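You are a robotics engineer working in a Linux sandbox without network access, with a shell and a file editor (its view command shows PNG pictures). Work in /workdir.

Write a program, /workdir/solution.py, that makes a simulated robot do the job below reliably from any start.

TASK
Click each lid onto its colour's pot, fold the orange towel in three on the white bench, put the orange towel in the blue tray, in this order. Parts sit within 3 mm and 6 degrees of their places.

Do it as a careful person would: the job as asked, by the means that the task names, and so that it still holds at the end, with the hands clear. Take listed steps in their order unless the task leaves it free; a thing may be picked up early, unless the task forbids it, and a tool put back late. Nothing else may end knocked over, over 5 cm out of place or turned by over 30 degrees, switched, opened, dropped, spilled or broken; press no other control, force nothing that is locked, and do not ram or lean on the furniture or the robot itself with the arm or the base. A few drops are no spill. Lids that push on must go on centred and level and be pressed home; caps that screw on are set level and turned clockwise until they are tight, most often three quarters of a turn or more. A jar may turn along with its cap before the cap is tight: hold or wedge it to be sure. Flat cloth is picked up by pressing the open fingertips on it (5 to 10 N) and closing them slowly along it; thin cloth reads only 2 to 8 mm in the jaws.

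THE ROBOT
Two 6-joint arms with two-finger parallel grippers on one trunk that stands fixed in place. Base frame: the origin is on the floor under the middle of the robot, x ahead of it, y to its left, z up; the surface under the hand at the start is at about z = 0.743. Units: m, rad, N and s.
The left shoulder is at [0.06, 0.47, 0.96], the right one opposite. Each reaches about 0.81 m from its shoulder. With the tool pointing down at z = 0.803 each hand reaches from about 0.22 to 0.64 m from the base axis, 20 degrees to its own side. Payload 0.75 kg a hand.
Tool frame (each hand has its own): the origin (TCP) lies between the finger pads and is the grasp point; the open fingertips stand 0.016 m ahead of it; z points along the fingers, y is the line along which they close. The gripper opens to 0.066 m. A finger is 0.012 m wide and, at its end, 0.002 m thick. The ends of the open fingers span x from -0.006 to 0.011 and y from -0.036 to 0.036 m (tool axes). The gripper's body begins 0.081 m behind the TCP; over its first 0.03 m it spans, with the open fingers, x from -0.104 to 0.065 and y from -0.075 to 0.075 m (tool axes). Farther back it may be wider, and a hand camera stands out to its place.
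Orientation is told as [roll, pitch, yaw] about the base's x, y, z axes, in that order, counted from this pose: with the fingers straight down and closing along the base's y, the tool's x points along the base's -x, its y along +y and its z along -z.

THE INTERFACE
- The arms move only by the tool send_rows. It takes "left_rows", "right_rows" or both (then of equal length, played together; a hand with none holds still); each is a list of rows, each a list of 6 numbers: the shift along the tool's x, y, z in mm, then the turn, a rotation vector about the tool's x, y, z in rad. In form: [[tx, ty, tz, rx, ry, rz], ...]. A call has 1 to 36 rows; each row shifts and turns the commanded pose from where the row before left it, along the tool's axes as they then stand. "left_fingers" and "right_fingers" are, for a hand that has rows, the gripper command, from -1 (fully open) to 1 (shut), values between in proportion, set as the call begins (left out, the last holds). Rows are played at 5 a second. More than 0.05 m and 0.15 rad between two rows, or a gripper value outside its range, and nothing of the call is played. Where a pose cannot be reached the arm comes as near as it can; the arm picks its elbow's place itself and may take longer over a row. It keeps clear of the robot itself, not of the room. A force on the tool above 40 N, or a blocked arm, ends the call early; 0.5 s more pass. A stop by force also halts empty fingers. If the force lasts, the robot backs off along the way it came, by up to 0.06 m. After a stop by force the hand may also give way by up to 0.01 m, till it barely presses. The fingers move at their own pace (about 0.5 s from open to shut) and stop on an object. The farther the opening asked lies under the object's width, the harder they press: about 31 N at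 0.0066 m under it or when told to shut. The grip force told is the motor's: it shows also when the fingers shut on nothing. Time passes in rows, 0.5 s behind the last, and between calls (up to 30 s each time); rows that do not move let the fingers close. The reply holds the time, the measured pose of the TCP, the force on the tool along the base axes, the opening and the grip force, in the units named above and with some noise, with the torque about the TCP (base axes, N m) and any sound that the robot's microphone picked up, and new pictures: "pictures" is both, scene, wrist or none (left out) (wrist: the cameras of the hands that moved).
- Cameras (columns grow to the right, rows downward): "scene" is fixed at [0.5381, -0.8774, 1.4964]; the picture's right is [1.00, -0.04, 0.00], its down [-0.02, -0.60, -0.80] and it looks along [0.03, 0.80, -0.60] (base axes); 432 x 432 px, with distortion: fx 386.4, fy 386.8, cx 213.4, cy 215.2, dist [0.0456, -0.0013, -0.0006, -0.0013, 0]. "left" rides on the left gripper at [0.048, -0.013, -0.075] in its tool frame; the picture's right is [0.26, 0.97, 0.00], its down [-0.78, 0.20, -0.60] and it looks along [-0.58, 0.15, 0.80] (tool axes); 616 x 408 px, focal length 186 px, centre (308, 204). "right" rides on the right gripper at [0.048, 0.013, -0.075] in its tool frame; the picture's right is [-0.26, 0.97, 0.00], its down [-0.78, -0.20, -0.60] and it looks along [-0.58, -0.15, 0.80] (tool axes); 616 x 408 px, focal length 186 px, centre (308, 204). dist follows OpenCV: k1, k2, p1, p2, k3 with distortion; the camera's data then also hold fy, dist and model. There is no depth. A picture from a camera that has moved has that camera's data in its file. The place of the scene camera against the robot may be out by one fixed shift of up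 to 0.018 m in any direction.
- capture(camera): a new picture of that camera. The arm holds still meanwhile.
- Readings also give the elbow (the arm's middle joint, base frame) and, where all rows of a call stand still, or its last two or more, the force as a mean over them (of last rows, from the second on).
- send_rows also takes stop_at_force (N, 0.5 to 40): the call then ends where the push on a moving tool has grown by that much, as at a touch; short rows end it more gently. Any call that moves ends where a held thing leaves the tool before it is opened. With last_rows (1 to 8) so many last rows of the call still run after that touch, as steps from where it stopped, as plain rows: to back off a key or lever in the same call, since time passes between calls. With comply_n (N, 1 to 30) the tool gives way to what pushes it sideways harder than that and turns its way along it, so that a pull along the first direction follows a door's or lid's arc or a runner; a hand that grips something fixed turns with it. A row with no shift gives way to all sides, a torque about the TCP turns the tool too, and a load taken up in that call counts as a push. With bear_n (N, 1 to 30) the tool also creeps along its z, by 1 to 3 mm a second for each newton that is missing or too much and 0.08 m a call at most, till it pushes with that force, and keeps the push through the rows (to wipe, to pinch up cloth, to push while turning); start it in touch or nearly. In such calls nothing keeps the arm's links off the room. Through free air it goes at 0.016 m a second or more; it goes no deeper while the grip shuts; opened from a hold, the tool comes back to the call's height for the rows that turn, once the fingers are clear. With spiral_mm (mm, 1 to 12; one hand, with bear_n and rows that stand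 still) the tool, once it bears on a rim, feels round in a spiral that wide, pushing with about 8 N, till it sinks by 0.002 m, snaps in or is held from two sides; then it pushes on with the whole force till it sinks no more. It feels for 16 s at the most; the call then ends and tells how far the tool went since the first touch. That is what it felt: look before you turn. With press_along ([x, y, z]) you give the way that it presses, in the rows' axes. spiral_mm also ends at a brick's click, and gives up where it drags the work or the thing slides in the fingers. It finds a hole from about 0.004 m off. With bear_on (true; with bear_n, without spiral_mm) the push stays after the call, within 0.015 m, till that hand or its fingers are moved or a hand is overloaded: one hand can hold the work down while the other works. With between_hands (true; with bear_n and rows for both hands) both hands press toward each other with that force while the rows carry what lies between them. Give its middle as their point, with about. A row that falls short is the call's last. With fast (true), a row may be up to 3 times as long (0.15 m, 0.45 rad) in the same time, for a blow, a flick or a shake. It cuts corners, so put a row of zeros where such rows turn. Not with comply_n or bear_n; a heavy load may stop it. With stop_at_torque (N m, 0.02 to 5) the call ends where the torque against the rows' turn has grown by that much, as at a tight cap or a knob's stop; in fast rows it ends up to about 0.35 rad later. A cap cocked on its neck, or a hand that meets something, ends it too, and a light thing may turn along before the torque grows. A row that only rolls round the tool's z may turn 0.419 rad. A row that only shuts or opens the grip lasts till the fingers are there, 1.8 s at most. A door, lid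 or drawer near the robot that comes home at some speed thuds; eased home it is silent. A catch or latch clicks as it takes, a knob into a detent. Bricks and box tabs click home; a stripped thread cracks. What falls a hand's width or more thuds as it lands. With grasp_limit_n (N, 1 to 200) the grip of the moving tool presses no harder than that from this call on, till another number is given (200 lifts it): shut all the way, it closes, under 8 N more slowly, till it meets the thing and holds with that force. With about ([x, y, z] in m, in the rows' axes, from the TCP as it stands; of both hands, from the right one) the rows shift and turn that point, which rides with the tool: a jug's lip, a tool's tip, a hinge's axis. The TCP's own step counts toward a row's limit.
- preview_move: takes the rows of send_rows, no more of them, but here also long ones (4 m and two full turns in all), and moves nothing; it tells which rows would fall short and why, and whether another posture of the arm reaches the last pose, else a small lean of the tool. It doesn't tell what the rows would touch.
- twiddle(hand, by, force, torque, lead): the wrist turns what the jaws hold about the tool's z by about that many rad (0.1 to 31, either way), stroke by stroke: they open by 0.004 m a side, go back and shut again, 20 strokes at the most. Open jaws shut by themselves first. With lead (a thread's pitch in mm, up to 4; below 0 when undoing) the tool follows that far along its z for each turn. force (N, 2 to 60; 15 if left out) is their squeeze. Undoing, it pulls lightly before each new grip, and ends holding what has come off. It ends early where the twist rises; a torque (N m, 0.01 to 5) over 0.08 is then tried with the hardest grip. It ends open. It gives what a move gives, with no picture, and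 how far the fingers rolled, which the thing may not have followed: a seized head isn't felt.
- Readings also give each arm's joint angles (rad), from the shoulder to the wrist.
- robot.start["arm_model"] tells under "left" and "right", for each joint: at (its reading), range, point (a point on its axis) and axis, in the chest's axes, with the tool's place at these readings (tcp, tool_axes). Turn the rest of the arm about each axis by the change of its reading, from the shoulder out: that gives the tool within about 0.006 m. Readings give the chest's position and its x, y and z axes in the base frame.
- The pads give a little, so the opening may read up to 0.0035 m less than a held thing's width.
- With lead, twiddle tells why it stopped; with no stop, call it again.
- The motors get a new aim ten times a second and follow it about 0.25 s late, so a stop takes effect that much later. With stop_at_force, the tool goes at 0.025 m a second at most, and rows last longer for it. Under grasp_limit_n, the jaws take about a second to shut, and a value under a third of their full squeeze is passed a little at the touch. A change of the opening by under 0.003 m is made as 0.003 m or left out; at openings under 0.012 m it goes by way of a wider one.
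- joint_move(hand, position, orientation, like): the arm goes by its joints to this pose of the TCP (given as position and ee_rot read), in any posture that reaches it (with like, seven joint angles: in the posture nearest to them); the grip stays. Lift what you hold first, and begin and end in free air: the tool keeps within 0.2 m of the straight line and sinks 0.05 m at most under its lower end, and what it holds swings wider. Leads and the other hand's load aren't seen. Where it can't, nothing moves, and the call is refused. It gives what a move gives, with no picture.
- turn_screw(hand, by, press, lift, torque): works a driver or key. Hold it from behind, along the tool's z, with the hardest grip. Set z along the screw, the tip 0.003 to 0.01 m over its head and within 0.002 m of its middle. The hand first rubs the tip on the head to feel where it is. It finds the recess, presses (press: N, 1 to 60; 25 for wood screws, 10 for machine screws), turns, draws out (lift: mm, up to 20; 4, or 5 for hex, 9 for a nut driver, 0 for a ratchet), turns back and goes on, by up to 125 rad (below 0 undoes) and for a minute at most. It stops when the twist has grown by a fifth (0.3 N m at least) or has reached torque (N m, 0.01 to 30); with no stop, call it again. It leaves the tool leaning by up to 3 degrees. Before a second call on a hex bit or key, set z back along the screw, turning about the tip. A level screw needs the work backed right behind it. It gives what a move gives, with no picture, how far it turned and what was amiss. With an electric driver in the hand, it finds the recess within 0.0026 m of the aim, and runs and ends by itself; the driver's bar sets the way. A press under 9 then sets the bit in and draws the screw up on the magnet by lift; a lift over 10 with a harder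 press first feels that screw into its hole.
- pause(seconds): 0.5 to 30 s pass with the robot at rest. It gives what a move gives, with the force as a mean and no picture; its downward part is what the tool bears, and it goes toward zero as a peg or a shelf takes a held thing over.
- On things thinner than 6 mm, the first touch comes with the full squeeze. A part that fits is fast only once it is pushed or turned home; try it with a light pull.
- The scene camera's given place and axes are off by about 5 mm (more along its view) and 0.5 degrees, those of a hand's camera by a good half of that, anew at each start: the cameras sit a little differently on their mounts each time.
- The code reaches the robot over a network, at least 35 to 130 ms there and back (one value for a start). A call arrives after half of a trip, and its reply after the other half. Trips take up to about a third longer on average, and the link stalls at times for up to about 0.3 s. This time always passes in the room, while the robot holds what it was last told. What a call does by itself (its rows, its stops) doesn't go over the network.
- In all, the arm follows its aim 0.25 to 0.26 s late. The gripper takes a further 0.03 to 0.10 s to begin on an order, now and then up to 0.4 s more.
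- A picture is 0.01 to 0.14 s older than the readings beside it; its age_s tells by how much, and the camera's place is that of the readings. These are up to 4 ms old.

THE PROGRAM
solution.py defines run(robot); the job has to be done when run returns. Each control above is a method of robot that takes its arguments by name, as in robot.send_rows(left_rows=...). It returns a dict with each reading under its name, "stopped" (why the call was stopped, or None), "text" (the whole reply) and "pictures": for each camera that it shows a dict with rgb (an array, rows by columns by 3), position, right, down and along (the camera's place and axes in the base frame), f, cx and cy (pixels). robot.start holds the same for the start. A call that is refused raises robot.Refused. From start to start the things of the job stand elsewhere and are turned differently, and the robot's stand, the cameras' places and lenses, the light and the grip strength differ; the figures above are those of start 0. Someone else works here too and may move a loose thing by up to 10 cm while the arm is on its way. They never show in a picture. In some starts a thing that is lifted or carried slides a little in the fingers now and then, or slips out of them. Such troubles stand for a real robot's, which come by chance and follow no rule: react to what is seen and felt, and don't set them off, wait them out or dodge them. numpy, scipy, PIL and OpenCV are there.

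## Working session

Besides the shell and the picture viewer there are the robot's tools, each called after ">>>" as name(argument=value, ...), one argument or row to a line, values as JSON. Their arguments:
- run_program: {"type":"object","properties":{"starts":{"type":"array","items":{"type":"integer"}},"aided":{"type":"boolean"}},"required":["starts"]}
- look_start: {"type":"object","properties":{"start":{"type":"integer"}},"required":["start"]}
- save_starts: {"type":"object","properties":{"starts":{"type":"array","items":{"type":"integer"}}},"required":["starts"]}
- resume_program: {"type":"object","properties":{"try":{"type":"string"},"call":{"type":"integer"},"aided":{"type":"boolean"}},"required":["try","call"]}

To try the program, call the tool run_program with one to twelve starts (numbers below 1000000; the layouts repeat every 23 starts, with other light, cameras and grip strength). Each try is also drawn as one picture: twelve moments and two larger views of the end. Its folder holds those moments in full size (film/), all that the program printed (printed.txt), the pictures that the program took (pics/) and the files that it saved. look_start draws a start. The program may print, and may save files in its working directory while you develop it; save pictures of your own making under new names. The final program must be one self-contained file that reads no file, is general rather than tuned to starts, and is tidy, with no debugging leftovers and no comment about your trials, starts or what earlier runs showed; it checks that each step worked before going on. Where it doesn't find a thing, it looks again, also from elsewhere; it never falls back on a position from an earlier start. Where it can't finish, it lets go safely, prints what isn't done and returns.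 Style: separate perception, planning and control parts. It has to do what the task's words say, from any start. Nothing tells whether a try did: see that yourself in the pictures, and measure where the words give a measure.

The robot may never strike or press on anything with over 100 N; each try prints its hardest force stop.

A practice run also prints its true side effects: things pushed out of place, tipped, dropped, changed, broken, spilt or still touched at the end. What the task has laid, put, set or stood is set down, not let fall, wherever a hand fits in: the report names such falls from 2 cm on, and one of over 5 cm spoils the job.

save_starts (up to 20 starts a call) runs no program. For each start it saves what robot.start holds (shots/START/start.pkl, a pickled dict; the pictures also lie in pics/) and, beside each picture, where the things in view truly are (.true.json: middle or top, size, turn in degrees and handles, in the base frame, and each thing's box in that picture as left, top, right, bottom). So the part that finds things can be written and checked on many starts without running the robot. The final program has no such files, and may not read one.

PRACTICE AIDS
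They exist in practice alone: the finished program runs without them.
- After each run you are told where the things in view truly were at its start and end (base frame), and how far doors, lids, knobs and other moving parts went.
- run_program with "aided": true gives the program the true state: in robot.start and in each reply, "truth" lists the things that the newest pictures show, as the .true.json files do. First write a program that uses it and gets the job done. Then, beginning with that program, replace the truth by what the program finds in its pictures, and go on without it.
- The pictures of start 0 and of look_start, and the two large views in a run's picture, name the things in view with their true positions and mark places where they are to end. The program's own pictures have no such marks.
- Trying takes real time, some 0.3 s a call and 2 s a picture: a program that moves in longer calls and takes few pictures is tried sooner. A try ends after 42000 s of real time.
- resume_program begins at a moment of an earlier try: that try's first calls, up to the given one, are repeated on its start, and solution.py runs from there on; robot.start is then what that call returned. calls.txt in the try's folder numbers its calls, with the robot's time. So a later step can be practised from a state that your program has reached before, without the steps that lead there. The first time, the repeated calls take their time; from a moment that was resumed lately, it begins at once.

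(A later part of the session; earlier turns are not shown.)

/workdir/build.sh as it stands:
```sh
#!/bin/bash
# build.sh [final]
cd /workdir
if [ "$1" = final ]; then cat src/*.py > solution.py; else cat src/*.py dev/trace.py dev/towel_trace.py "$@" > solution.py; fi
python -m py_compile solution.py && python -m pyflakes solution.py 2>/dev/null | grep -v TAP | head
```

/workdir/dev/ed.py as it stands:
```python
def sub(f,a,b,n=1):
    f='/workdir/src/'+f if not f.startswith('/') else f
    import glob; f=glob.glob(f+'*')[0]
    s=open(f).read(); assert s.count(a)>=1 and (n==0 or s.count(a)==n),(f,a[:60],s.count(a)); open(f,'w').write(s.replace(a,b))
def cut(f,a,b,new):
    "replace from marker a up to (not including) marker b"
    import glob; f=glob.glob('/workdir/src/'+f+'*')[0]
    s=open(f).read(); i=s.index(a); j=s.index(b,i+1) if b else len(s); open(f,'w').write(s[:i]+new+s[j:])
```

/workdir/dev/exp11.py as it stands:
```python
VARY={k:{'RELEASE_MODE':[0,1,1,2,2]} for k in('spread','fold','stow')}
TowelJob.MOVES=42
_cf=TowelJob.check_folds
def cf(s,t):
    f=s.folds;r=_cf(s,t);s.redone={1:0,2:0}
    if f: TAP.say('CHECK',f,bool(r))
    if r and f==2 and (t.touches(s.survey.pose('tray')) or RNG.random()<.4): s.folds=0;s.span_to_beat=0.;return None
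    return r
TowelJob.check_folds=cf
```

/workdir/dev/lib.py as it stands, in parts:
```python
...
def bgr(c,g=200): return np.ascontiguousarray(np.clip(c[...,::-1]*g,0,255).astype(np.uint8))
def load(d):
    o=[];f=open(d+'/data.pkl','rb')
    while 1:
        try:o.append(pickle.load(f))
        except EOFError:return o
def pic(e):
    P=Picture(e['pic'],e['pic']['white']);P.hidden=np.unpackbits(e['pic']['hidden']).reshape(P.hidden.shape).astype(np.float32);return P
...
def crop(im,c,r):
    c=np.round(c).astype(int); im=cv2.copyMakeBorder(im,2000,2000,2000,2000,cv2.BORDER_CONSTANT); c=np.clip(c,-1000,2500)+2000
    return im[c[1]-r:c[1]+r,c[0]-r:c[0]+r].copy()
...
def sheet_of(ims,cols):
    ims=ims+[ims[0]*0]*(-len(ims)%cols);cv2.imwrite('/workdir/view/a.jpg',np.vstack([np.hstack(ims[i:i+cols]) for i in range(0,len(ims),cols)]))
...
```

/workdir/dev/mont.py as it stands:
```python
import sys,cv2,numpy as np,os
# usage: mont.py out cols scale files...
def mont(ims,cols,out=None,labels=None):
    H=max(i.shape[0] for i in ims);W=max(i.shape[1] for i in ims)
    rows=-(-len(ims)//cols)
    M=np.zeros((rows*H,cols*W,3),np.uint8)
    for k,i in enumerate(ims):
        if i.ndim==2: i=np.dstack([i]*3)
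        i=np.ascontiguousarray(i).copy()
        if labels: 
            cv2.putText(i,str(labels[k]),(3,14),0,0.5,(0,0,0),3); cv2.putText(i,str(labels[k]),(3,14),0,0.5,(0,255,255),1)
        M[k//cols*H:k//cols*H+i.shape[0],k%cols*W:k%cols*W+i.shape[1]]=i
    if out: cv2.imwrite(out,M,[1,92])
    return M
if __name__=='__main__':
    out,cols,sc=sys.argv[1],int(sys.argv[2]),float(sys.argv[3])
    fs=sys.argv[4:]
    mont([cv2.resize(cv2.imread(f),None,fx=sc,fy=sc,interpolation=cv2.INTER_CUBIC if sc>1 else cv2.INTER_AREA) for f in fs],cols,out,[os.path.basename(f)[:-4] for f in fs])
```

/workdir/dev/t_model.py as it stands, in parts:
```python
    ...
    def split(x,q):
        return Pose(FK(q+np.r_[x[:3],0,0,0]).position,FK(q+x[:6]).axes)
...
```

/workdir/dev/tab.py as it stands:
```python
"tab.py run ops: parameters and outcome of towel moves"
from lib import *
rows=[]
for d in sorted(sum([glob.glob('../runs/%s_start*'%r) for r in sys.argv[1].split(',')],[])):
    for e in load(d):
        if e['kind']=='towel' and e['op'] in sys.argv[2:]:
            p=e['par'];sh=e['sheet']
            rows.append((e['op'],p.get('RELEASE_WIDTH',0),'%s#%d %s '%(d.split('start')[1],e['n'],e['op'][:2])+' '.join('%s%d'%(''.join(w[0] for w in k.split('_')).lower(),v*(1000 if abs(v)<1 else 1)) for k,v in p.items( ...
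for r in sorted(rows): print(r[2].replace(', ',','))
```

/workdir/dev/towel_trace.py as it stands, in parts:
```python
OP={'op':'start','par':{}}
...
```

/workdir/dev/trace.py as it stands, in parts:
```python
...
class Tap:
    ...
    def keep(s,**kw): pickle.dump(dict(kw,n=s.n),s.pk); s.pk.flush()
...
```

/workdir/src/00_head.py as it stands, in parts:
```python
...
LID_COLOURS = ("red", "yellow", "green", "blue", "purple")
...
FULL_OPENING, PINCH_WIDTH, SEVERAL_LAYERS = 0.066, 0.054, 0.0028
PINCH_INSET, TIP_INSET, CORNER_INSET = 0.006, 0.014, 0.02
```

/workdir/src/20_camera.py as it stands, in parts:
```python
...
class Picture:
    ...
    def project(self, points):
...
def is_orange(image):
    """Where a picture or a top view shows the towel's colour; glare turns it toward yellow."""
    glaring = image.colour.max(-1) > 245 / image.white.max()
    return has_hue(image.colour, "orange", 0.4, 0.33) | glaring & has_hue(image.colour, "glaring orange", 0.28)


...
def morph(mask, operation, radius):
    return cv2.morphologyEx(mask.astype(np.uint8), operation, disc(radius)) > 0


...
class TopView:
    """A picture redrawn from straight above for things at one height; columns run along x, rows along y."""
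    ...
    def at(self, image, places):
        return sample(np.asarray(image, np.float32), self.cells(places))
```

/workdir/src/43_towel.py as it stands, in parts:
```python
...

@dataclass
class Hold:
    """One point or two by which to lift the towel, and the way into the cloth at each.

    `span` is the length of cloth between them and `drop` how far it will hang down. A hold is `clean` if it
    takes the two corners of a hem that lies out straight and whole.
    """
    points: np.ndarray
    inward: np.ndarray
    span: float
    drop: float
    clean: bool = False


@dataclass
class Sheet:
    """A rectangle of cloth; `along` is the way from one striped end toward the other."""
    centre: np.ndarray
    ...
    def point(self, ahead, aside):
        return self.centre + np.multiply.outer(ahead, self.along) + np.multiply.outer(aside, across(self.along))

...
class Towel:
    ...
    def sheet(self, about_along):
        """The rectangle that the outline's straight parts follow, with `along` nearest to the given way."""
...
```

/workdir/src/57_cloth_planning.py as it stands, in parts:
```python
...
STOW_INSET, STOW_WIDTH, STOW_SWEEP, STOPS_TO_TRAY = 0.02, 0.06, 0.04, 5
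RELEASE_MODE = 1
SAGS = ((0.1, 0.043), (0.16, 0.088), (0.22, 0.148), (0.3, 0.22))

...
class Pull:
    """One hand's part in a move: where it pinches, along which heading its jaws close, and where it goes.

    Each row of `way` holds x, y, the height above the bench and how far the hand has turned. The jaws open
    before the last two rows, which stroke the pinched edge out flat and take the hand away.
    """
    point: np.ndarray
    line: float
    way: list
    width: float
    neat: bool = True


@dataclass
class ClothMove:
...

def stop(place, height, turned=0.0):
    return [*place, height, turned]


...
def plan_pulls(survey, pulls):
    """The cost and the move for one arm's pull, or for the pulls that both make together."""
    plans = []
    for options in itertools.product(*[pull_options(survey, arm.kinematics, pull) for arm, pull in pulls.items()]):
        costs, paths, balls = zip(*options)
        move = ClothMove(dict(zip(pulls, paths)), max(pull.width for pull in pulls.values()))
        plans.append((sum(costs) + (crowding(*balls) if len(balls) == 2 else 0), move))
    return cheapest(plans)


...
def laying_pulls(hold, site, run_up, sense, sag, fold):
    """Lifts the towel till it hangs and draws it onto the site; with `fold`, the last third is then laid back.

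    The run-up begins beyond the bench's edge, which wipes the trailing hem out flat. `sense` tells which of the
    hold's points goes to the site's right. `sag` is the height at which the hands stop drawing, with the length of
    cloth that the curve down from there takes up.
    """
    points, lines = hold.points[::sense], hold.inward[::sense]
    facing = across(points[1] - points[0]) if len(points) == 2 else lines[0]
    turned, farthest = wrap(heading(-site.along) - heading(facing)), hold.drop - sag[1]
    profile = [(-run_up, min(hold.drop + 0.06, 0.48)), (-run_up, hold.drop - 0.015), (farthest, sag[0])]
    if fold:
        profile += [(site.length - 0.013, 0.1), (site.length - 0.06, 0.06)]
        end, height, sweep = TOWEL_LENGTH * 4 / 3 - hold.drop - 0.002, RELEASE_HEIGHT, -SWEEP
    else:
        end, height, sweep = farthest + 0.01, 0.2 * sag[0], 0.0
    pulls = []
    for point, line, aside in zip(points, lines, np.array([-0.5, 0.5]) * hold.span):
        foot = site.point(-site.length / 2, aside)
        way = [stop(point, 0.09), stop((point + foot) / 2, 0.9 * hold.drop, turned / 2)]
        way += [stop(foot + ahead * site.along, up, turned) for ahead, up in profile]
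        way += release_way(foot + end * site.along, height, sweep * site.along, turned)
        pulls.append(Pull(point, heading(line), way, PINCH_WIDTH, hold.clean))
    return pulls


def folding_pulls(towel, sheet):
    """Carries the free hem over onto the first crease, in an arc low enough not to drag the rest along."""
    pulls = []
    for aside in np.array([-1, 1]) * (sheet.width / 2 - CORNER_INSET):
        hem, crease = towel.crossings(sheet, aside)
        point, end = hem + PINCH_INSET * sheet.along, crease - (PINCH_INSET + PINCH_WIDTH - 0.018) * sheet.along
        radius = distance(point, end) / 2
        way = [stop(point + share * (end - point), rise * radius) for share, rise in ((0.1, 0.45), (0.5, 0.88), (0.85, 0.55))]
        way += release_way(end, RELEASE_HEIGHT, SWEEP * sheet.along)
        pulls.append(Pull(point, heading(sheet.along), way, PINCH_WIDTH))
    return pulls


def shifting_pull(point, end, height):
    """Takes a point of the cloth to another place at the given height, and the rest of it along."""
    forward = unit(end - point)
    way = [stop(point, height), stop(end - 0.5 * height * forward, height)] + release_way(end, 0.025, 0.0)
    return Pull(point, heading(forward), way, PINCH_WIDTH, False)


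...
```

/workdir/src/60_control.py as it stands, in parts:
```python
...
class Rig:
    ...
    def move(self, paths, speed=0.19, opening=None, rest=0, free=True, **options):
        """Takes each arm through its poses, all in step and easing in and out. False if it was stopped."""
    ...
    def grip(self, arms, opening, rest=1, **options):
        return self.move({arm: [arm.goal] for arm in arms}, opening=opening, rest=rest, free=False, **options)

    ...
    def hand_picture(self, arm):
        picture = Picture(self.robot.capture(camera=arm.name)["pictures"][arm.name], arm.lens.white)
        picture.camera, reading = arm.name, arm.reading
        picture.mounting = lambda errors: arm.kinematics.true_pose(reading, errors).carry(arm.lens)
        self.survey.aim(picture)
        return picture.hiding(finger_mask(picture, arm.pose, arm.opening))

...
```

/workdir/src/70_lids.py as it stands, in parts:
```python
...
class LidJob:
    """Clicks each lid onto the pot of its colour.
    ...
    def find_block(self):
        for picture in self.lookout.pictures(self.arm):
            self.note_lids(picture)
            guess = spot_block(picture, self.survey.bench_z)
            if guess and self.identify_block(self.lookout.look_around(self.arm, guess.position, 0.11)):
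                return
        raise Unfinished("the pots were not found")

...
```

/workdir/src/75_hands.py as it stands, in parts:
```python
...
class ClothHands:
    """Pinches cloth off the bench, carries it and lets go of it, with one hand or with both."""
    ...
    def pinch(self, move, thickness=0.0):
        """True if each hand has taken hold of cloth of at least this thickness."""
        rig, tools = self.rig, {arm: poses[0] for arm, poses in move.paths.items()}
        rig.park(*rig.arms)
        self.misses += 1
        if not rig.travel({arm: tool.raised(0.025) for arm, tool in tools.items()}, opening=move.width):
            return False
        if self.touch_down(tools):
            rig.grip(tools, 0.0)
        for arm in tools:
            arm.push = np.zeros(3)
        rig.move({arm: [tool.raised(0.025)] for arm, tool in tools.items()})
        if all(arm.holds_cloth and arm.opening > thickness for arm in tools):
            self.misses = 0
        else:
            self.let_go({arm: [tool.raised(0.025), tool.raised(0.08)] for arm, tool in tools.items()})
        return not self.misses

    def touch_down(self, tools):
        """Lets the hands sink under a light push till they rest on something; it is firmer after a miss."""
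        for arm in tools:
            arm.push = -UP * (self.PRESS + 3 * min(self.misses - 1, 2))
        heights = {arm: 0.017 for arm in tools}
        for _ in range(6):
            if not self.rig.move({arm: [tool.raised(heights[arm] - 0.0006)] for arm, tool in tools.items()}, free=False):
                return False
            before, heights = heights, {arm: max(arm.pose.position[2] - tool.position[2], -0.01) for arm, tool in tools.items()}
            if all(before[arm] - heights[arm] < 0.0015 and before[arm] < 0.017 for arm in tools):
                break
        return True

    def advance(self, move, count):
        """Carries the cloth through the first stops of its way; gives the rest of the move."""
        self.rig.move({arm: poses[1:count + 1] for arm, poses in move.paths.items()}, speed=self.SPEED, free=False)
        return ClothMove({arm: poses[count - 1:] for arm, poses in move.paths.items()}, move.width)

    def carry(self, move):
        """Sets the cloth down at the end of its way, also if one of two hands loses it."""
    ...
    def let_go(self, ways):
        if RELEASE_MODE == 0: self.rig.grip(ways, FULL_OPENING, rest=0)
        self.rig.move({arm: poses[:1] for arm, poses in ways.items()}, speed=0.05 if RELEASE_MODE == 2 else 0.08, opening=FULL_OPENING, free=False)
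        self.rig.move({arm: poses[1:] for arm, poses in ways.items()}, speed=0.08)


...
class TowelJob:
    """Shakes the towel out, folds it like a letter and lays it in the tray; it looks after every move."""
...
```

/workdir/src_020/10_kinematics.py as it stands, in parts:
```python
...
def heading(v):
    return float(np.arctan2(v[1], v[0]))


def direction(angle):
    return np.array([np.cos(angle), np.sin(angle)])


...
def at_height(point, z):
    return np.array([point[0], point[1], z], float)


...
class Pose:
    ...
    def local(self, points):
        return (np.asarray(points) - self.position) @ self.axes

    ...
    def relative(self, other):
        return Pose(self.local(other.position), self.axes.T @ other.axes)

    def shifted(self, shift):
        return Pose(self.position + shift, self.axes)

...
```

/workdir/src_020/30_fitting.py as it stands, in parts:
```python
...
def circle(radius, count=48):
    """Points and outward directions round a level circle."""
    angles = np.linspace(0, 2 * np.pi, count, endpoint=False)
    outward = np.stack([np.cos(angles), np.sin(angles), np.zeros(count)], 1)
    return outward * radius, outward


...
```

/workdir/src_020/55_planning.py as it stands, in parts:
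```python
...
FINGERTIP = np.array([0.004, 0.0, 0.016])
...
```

```bash
cd /workdir/dev && python - <<'E'
from ed import *
open('/workdir/src/43_towel.py','a').write('''def hem_offset(picture, point, inward):
    """How far beyond a point, along `inward`, a close picture shows the cloth to begin; zero if it doesn't show."""
    view = TopView(picture, point[2], point[:2] - 0.04, point[:2] + 0.04, 0.0005)
    steps = np.arange(-0.02, 0.02, view.cell)
    lines = Sheet(point[:2], inward, 0, 0).point(steps, np.linspace(-0.014, 0.014, 15)[:, None])
    cloth, seen = view.at(morph(is_orange(view), cv2.MORPH_OPEN, 2) & view.seen, lines) > 0.5, view.at(view.seen, lines) > 0.99
    firsts = [first for first, clear in zip(cloth.argmax(1), seen) if first >= 6 and clear[first - 6:first].all()]
    return float(np.median(steps[firsts])) if len(firsts) >= 4 else 0.0


''')
sub('57_','''    before the last two rows, which stroke the pinched edge out flat and take the hand away.
''','''    for the last two rows, which stroke the pinched edge out flat and take the hand away.
''')
sub('57_','''    neat: bool = True

''','''    neat: bool = True
    at_hem: bool = False

''')
cut('57_','''@dataclass
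class ClothMove''','def stop(','''@dataclass
class ClothMove:
    """For each hand that takes part, its pull and its poses from the pinch on."""
    pulls: dict
    paths: dict

    @property
    def width(self):
        return max(pull.width for pull in self.pulls.values())

    def following(self, before, after):
        """The same move toward a thing that has gone from one pose to another."""
        return ClothMove(self.pulls, {arm: [after.carry(before.relative(pose)) for pose in poses]
                                      for arm, poses in self.paths.items()})


''')
sub('57_','ClothMove(dict(zip(pulls, paths)), max(pull.width for pull in pulls.values()))','ClothMove(pulls, dict(zip(pulls, paths)))')
sub('57_','PINCH_WIDTH, hold.clean))','PINCH_WIDTH, neat=hold.clean, at_hem=hold.clean))')
sub('57_','heading(sheet.along), way, PINCH_WIDTH))','heading(sheet.along), way, PINCH_WIDTH, at_hem=True))')
sub('57_','way, PINCH_WIDTH, False)','way, PINCH_WIDTH, neat=False)')
sub('75_','ClothMove({arm: poses[count - 1:] for arm, poses in move.paths.items()}, move.width)','ClothMove(move.pulls, {arm: poses[count - 1:] for arm, poses in move.paths.items()})')
sub('75_','''            return False
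        if self.touch_down(tools):
''','''            return False
        tools = {arm: self.line_up(arm, tool, move.pulls[arm]) for arm, tool in tools.items()}
        if self.touch_down(tools):
''')
sub('75_','''    def touch_down(''','''    def line_up(self, arm, tool, pull):
        """The pose for a pinch at a hem, corrected by a look from just above it."""
        if not pull.at_hem:
            return tool
        inward = direction(pull.line)
        hem = at_height(pull.point - PINCH_INSET * inward, self.rig.survey.bench_z + 0.003)
        return tool.shifted(at_height(inward, 0) * hem_offset(self.rig.hand_picture(arm), hem, inward))

    def touch_down(''')
E
grep -n "PINCH_INSET" ../src/*.py | cut -c1-190
```

```text
../src/00_head.py:28:PINCH_INSET, TIP_INSET, CORNER_INSET = 0.006, 0.014, 0.02
../src/43_towel.py:114:        span, drop = min(len(stretch) * self.STEP, TOWEL_WIDTH) - 2 * CORNER_INSET, TOWEL_LENGTH - PINCH_INSET - PINCH_WIDTH / 2
../src/43_towel.py:116:        points = self.outline[stretch[[inset, -1 - inset]]] + PINCH_INSET * inward
../src/57_cloth_planning.py:188:        point, end = hem + PINCH_INSET * sheet.along, crease - (PINCH_INSET + PINCH_WIDTH - 0.018) * sheet.along
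../src/75_hands.py:43:        hem = at_height(pull.point - PINCH_INSET * inward, self.rig.survey.bench_z + 0.003)
```

```bash
cd /workdir/dev && python - <<'E'
from ed import *
sub('57_','RELEASE_MODE = 1\n','')
sub('75_','''        if RELEASE_MODE == 0: self.rig.grip(ways, FULL_OPENING, rest=0)
''','')
sub('75_','speed=0.05 if RELEASE_MODE == 2 else 0.08,','speed=0.07,')
E
cat >> towel_trace.py <<'E'
_ho=hem_offset
def hem_offset(P,p,i):
    r=_ho(P,p,i);OP['par'].setdefault('off',[]).append(round(r*1000,1));TAP.keep(kind='hem',cam='',point=p,inward=i,off=r);return r
_td=ClothHands.touch_down
def td(s,tools):
    r=_td(s,tools);OP['par']['td']=[(t.local(a.tip)-FINGERTIP).__mul__(1000).round().astype(int).tolist() for a,t in tools.items()]
    if 'off' in OP['par'] and VARY:
        for a in tools: s.rig.hand_picture(a);TAP.keep(kind='down',cam='',tip=a.tip)
    return r
ClothHands.touch_down=td
E
sed -i "s/' h%s t%s o%s z%s'%(p.get('held')/' off%s td%s h%s t%s o%s z%s'%(p.get('off'),p.get('td'),p.get('held')/" tab.py
sed -i "1s/.*/VARY={k:{'PINCH_INSET':[0,.003,.006],'SWEEP':[.05,.07]} for k in('spread','fold')}/" exp11.py
cat > smoke.py <<'E'
LidJob.run=LidJob.find_block
TowelJob.MOVES=5
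VARY={'x':1}
E
cd ..; ./build.sh dev/smoke.py
```

```text
(no output)
```

>>> run_program(
  starts=[107],
  aided=true,
)

```text
start 107: the program ran to its end; ended at 192 s after 82 calls; force stops 0; side effects: none; picture: runs/029_start107/film.png
truly, at the start (base frame, m): paint pot block middle [0.657, 0.446, 0.766], turned -88.0 degrees; purple pot lid middle [0.557, 0.283, 0.747], turned 43.0 degrees; green pot lid middle [0.521, 0.55, 0.747], turned -170.0 degrees; yellow pot lid middle [0.612, 0.195, 0.747], turned -163.0 degrees; red pot lid middle [0.412, 0.204, 0.747], turned 180.0 degrees; blue pot lid middle [0.368, 0.639, 0.747], turned -126.0 degrees; orange towel middle [0.471, 0.035, 0.759], its own corners [[0.375, 0.087, 0.752], [0.536, 0.104, 0.74], [0.551, 0.035, 0.74], [0.406, -0.088, 0.742]], 28% lying open; white bench top [0.592, 0.067, 0.739], turned -95.0 degrees; blue tray top [0.437, -0.29, 0.743], turned -95.0 degrees; blue tray middle [0.437, -0.29, 0.756], turned -95.0 degrees
truly, at the end (base frame, m): paint pot block middle [0.657, 0.446, 0.766], turned -88.0 degrees; purple pot lid middle [0.557, 0.283, 0.747], turned 43.0 degrees; green pot lid middle [0.521, 0.55, 0.747], turned -170.0 degrees; yellow pot lid middle [0.608, 0.194, 0.747], turned -166.0 degrees; red pot lid middle [0.413, 0.205, 0.747], turned -177.0 degrees; blue pot lid middle [0.368, 0.639, 0.747], turned -126.0 degrees; orange towel middle [0.493, 0.04, 0.742], its own corners [[0.296, -0.096, 0.743], [0.321, 0.201, 0.74], [0.612, 0.138, 0.74], [0.654, -0.1, 0.74]], 91% lying open; white bench top [0.592, 0.067, 0.739], turned -95.0 degrees; blue tray top [0.437, -0.29, 0.743], turned -95.0 degrees; blue tray middle [0.437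, -0.29, 0.756], turned -95.0 degrees
Not done: fold the towel in three and put it in the tray (the towel could not be folded).
```

```bash
cd /workdir/dev; python tab.py 029 hem LAY fold cone shift; cat > t_hem.py <<'E'
from lib import *
ims=[]
for d in sorted(glob.glob('../runs/%s_start*'%sys.argv[1])):
    s=d.split('start')[1]
    if sys.argv[2:] and s not in sys.argv[2:]: continue
    for e in load(d):
        if e['kind']=='pic': last=e
        if e['kind'] in('hem','down') and len(ims)<24:
            P=pic(last);im=cv2.resize(bgr(P.colour),None,fx=1.5,fy=1.5);px=lambda p:tuple(((P.project(p)+.5)*1.5).astype(int).tolist())
            if e['kind']=='hem':
                c=e['point'];o=hem_offset(P,c,e['inward']);cv2.circle(im,px(c),2,(255,0,0),-1);cv2.circle(im,px(c+at_height(e['inward'],0)*o),2,(0,255,0),-1);l='%.1f'%(o*1000)
            else: c=e['tip'];l='down'
            im=crop(im,np.array(px(c)),130);cv2.putText(im,'%s#%d %s'%(s,e['n'],l),(2,12),0,.45,(0,0,255));ims.append(im)
sheet_of(ims,4)
E
python t_hem.py 029
```

```text
107#30 he  offNone td[[0,-2,-4],[-2,0,-4]] h[2.5,2.2] t[12,24] o[2.2,2.2] z[21,24] > 377x234 r84 top45
107#46 he  offNone td[[-3,0,-4],[-7,-3,-18]] h0 t[42,24] o[2.9,0.0] z[23,19] > 380x233 r26 top27
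107#71 he  offNone td[[-1,4,-5],[-2,-1,-5]] h[1.8,2.2] t[42,42] o[1.8,2.2] z[25,24] > 346x235 r17 top46Traceback (most recent call last):
  File "/workdir/dev/t_hem.py", line 14, in <module>
    sheet_of(ims,4)
    ~~~~~~~~^^^^^^^
  File "/workdir/dev/lib.py", line 40, in sheet_of
    ims=ims+[ims[0]*0]*(-len(ims)%cols);cv2.imwrite('/workdir/view/a.jpg',np.vstack([np.hstack(ims[i:i+cols]) for i in range(0,len(ims),cols)]))
             ~~~^^^
IndexError: list index out of range
```

```bash
cd /workdir; grep SEE runs/028_start107/log.txt | cut -c1-30; sed -i 's/MOVES=5/MOVES=4/' dev/smoke.py; cat >> dev/smoke.py <<'E'
def _l(s): s.on=set(LID_COLOURS);s.find_block()
LidJob.run=_l
E
./build.sh dev/smoke.py
```

```text
#171 218s SEE start {} folds 0
#187 260s SEE hem {'RELEASE_MO
#202 298s SEE LAY {'RELEASE_MO
#216 328s SEE fold {'RELEASE_M
```

>>> resume_program(
  try="028_start107",
  call=187,
  aided=true,
)

```text
start 107: the program crashed; ended at 260 s after 0 calls; force stops 0; side effects: none; picture: runs/030_start107/film.png
truly, at the start (base frame, m): paint pot block middle [0.657, 0.446, 0.766], turned -88.0 degrees; purple pot lid middle [0.557, 0.283, 0.747], turned 43.0 degrees; green pot lid middle [0.521, 0.55, 0.747], turned -170.0 degrees; yellow pot lid middle [0.612, 0.195, 0.747], turned -163.0 degrees; red pot lid middle [0.412, 0.204, 0.747], turned 180.0 degrees; blue pot lid middle [0.368, 0.639, 0.747], turned -126.0 degrees; orange towel middle [0.471, 0.035, 0.759], its own corners [[0.375, 0.087, 0.752], [0.536, 0.104, 0.74], [0.551, 0.035, 0.74], [0.406, -0.088, 0.742]], 28% lying open; white bench top [0.592, 0.067, 0.739], turned -95.0 degrees; blue tray top [0.437, -0.29, 0.743], turned -95.0 degrees; blue tray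 middle [0.437, -0.29, 0.756], turned -95.0 degrees
truly, at the end (base frame, m): paint pot block middle [0.662, 0.445, 0.766], turned -87.0 degrees; purple pot lid middle [0.713, 0.503, 0.788], turned 69.0 degrees; green pot lid middle [0.72, 0.393, 0.788], turned -159.0 degrees; yellow pot lid middle [0.604, 0.497, 0.788], turned -132.0 degrees; red pot lid middle [0.61, 0.387, 0.788], turned -152.0 degrees; blue pot lid middle [0.662, 0.445, 0.788], turned 131.0 degrees; orange towel middle [0.487, 0.06, 0.741], its own corners [[0.271, -0.05, 0.744], [0.335, 0.238, 0.74], [0.643, 0.153, 0.74], [0.639, -0.102, 0.745]], 95% lying open; white bench top [0.592, 0.067, 0.739], turned -95.0 degrees; blue tray top [0.437, -0.29, 0.743], turned -95.0 degrees; blue tray middle [0.437, -0.29, 0.756], turned -95.0 degrees
Traceback (most recent call last):
  File "solution.py", line 2270, in run
    _run(Tap(robot));TAP.say('END')
    ~~~~^^^^^^^^^^^^
  File "solution.py", line 2148, in run
    rig = Rig(robot)
  File "solution.py", line 1452, in __init__
    self.left, self.right = Arm("left", robot.start), Arm("right", robot.start)
                                                      ~~~^^^^^^^^^^^^^^^^^^^^^^
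  File "solution.py", line 1381, in __init__
    self.lens = mounted_picture(Picture(start["pictures"][name]), self.reading, self.opening)
                                        ~~~~~~~~~~~~~~~~~^^^^^^
KeyError: 'right'
```

```bash
cd /workdir; printf "TowelJob.MOVES=5\nVARY={'x':1}\n" > dev/smoke.py; ./build.sh dev/smoke.py
```

```text
(no output)
```

>>> run_program(
  starts=[102],
  aided=true,
)

```text
start 102: the program ran to its end; ended at 392 s after 243 calls; force stops 0; side effects: none; picture: runs/031_start102/film.png
truly, at the start (base frame, m): paint pot block middle [0.61, 0.273, 0.757], turned -174.0 degrees; purple pot lid middle [0.315, 0.451, 0.738], turned 136.0 degrees; green pot lid middle [0.437, 0.494, 0.738], turned -144.0 degrees; yellow pot lid middle [0.318, 0.134, 0.738], turned -15.0 degrees; red pot lid middle [0.41, 0.238, 0.738], turned 157.0 degrees; blue pot lid middle [0.291, 0.295, 0.738], turned 137.0 degrees; orange towel middle [0.462, -0.019, 0.75], its own corners [[0.37, -0.014, 0.731], [0.481, 0.078, 0.731], [0.536, 0.016, 0.731], [0.443, -0.166, 0.733]], 28% lying open; white bench top [0.571, 0.039, 0.73], turned -92.0 degrees; blue tray top [0.435, -0.326, 0.734], turned -92.0 degrees; blue tray middle [0.435, -0.326, 0.748], turned -92.0 degrees
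truly, at the end (base frame, m): paint pot block middle [0.619, 0.271, 0.757], turned -175.0 degrees; purple pot lid middle [0.678, 0.22, 0.78], turned 148.0 degrees; green pot lid middle [0.568, 0.212, 0.78], turned -178.0 degrees; yellow pot lid middle [0.669, 0.33, 0.78], turned 25.0 degrees; red pot lid middle [0.56, 0.321, 0.78], turned 173.0 degrees; blue pot lid middle [0.619, 0.271, 0.78], turned 153.0 degrees; orange towel middle [0.54, 0.013, 0.735], its own corners [[0.408, 0.195, 0.732], [0.363, -0.091, 0.742], [0.606, -0.147, 0.741], [0.592, 0.062, 0.732]], 69% lying open; white bench top [0.571, 0.039, 0.73], turned -92.0 degrees; blue tray top [0.435, -0.326, 0.734], turned -92.0 degrees; blue tray middle [0.435, -0.326, 0.748], turned -92.0 degrees
Not done: fold the towel in three and put it in the tray (the towel could not be folded).
```

```bash
cd /workdir/dev; R=$(ls ../runs | tail -1 | cut -c1-3); echo $R; python tab.py $R hem LAY fold cone shift stow; python t_hem.py $R
```

```text
031
102#198 LA  off[-1.0,0.5] td[[3,2,-1],[1,2,-4]] h[1.5,2.4] t[0,12] o[1.5,2.4] z[14,10] > 266x288 r12 top16
102#231 co  offNone td[[1,-2,-5]] h[2.4] t[6] o[2.4] z[22] > 143x387 r58 top33
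102#217 fo  off[-1.0,1.5] td[[3,1,-1],[1,1,-4]] h[2.0,2.2] t[0,12] o[2.0,2.2] z[15,16] > 119x293 r14 top38
102#178 he  offNone td[[2,-1,-1],[-2,-2,-5]] h[2.6,2.2] t[0,30] o[2.6,2.0] z[23,26] > 379x285 r27 top24
```

View /workdir/view/a.jpg

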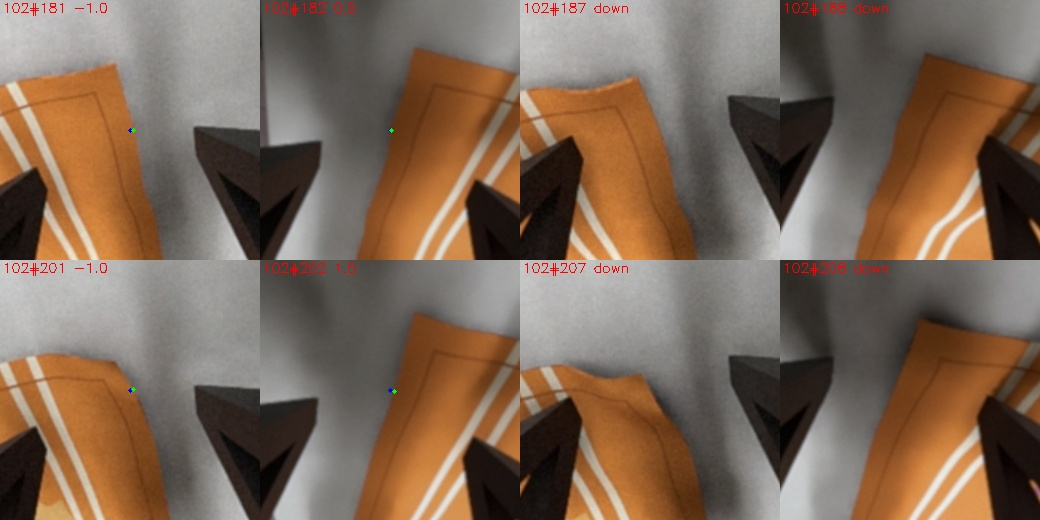

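```bash
cd /workdir; cat >> dev/exp11.py <<'E'
_lg2=ClothHands.let_go
def lg2(s,w):
    if OP['op']=='fold':
        for a in w: s.rig.hand_picture(a);TAP.keep(kind='before',cam='',tip=a.tip)
    return _lg2(s,w)
ClothHands.let_go=lg2
E
sed -i "s/if 'off' in OP\['par'\] and VARY:/if 'off' in OP['par'] and 'x' in VARY:/" dev/towel_trace.py
./build.sh dev/exp11.py
```

```text
(no output)
```

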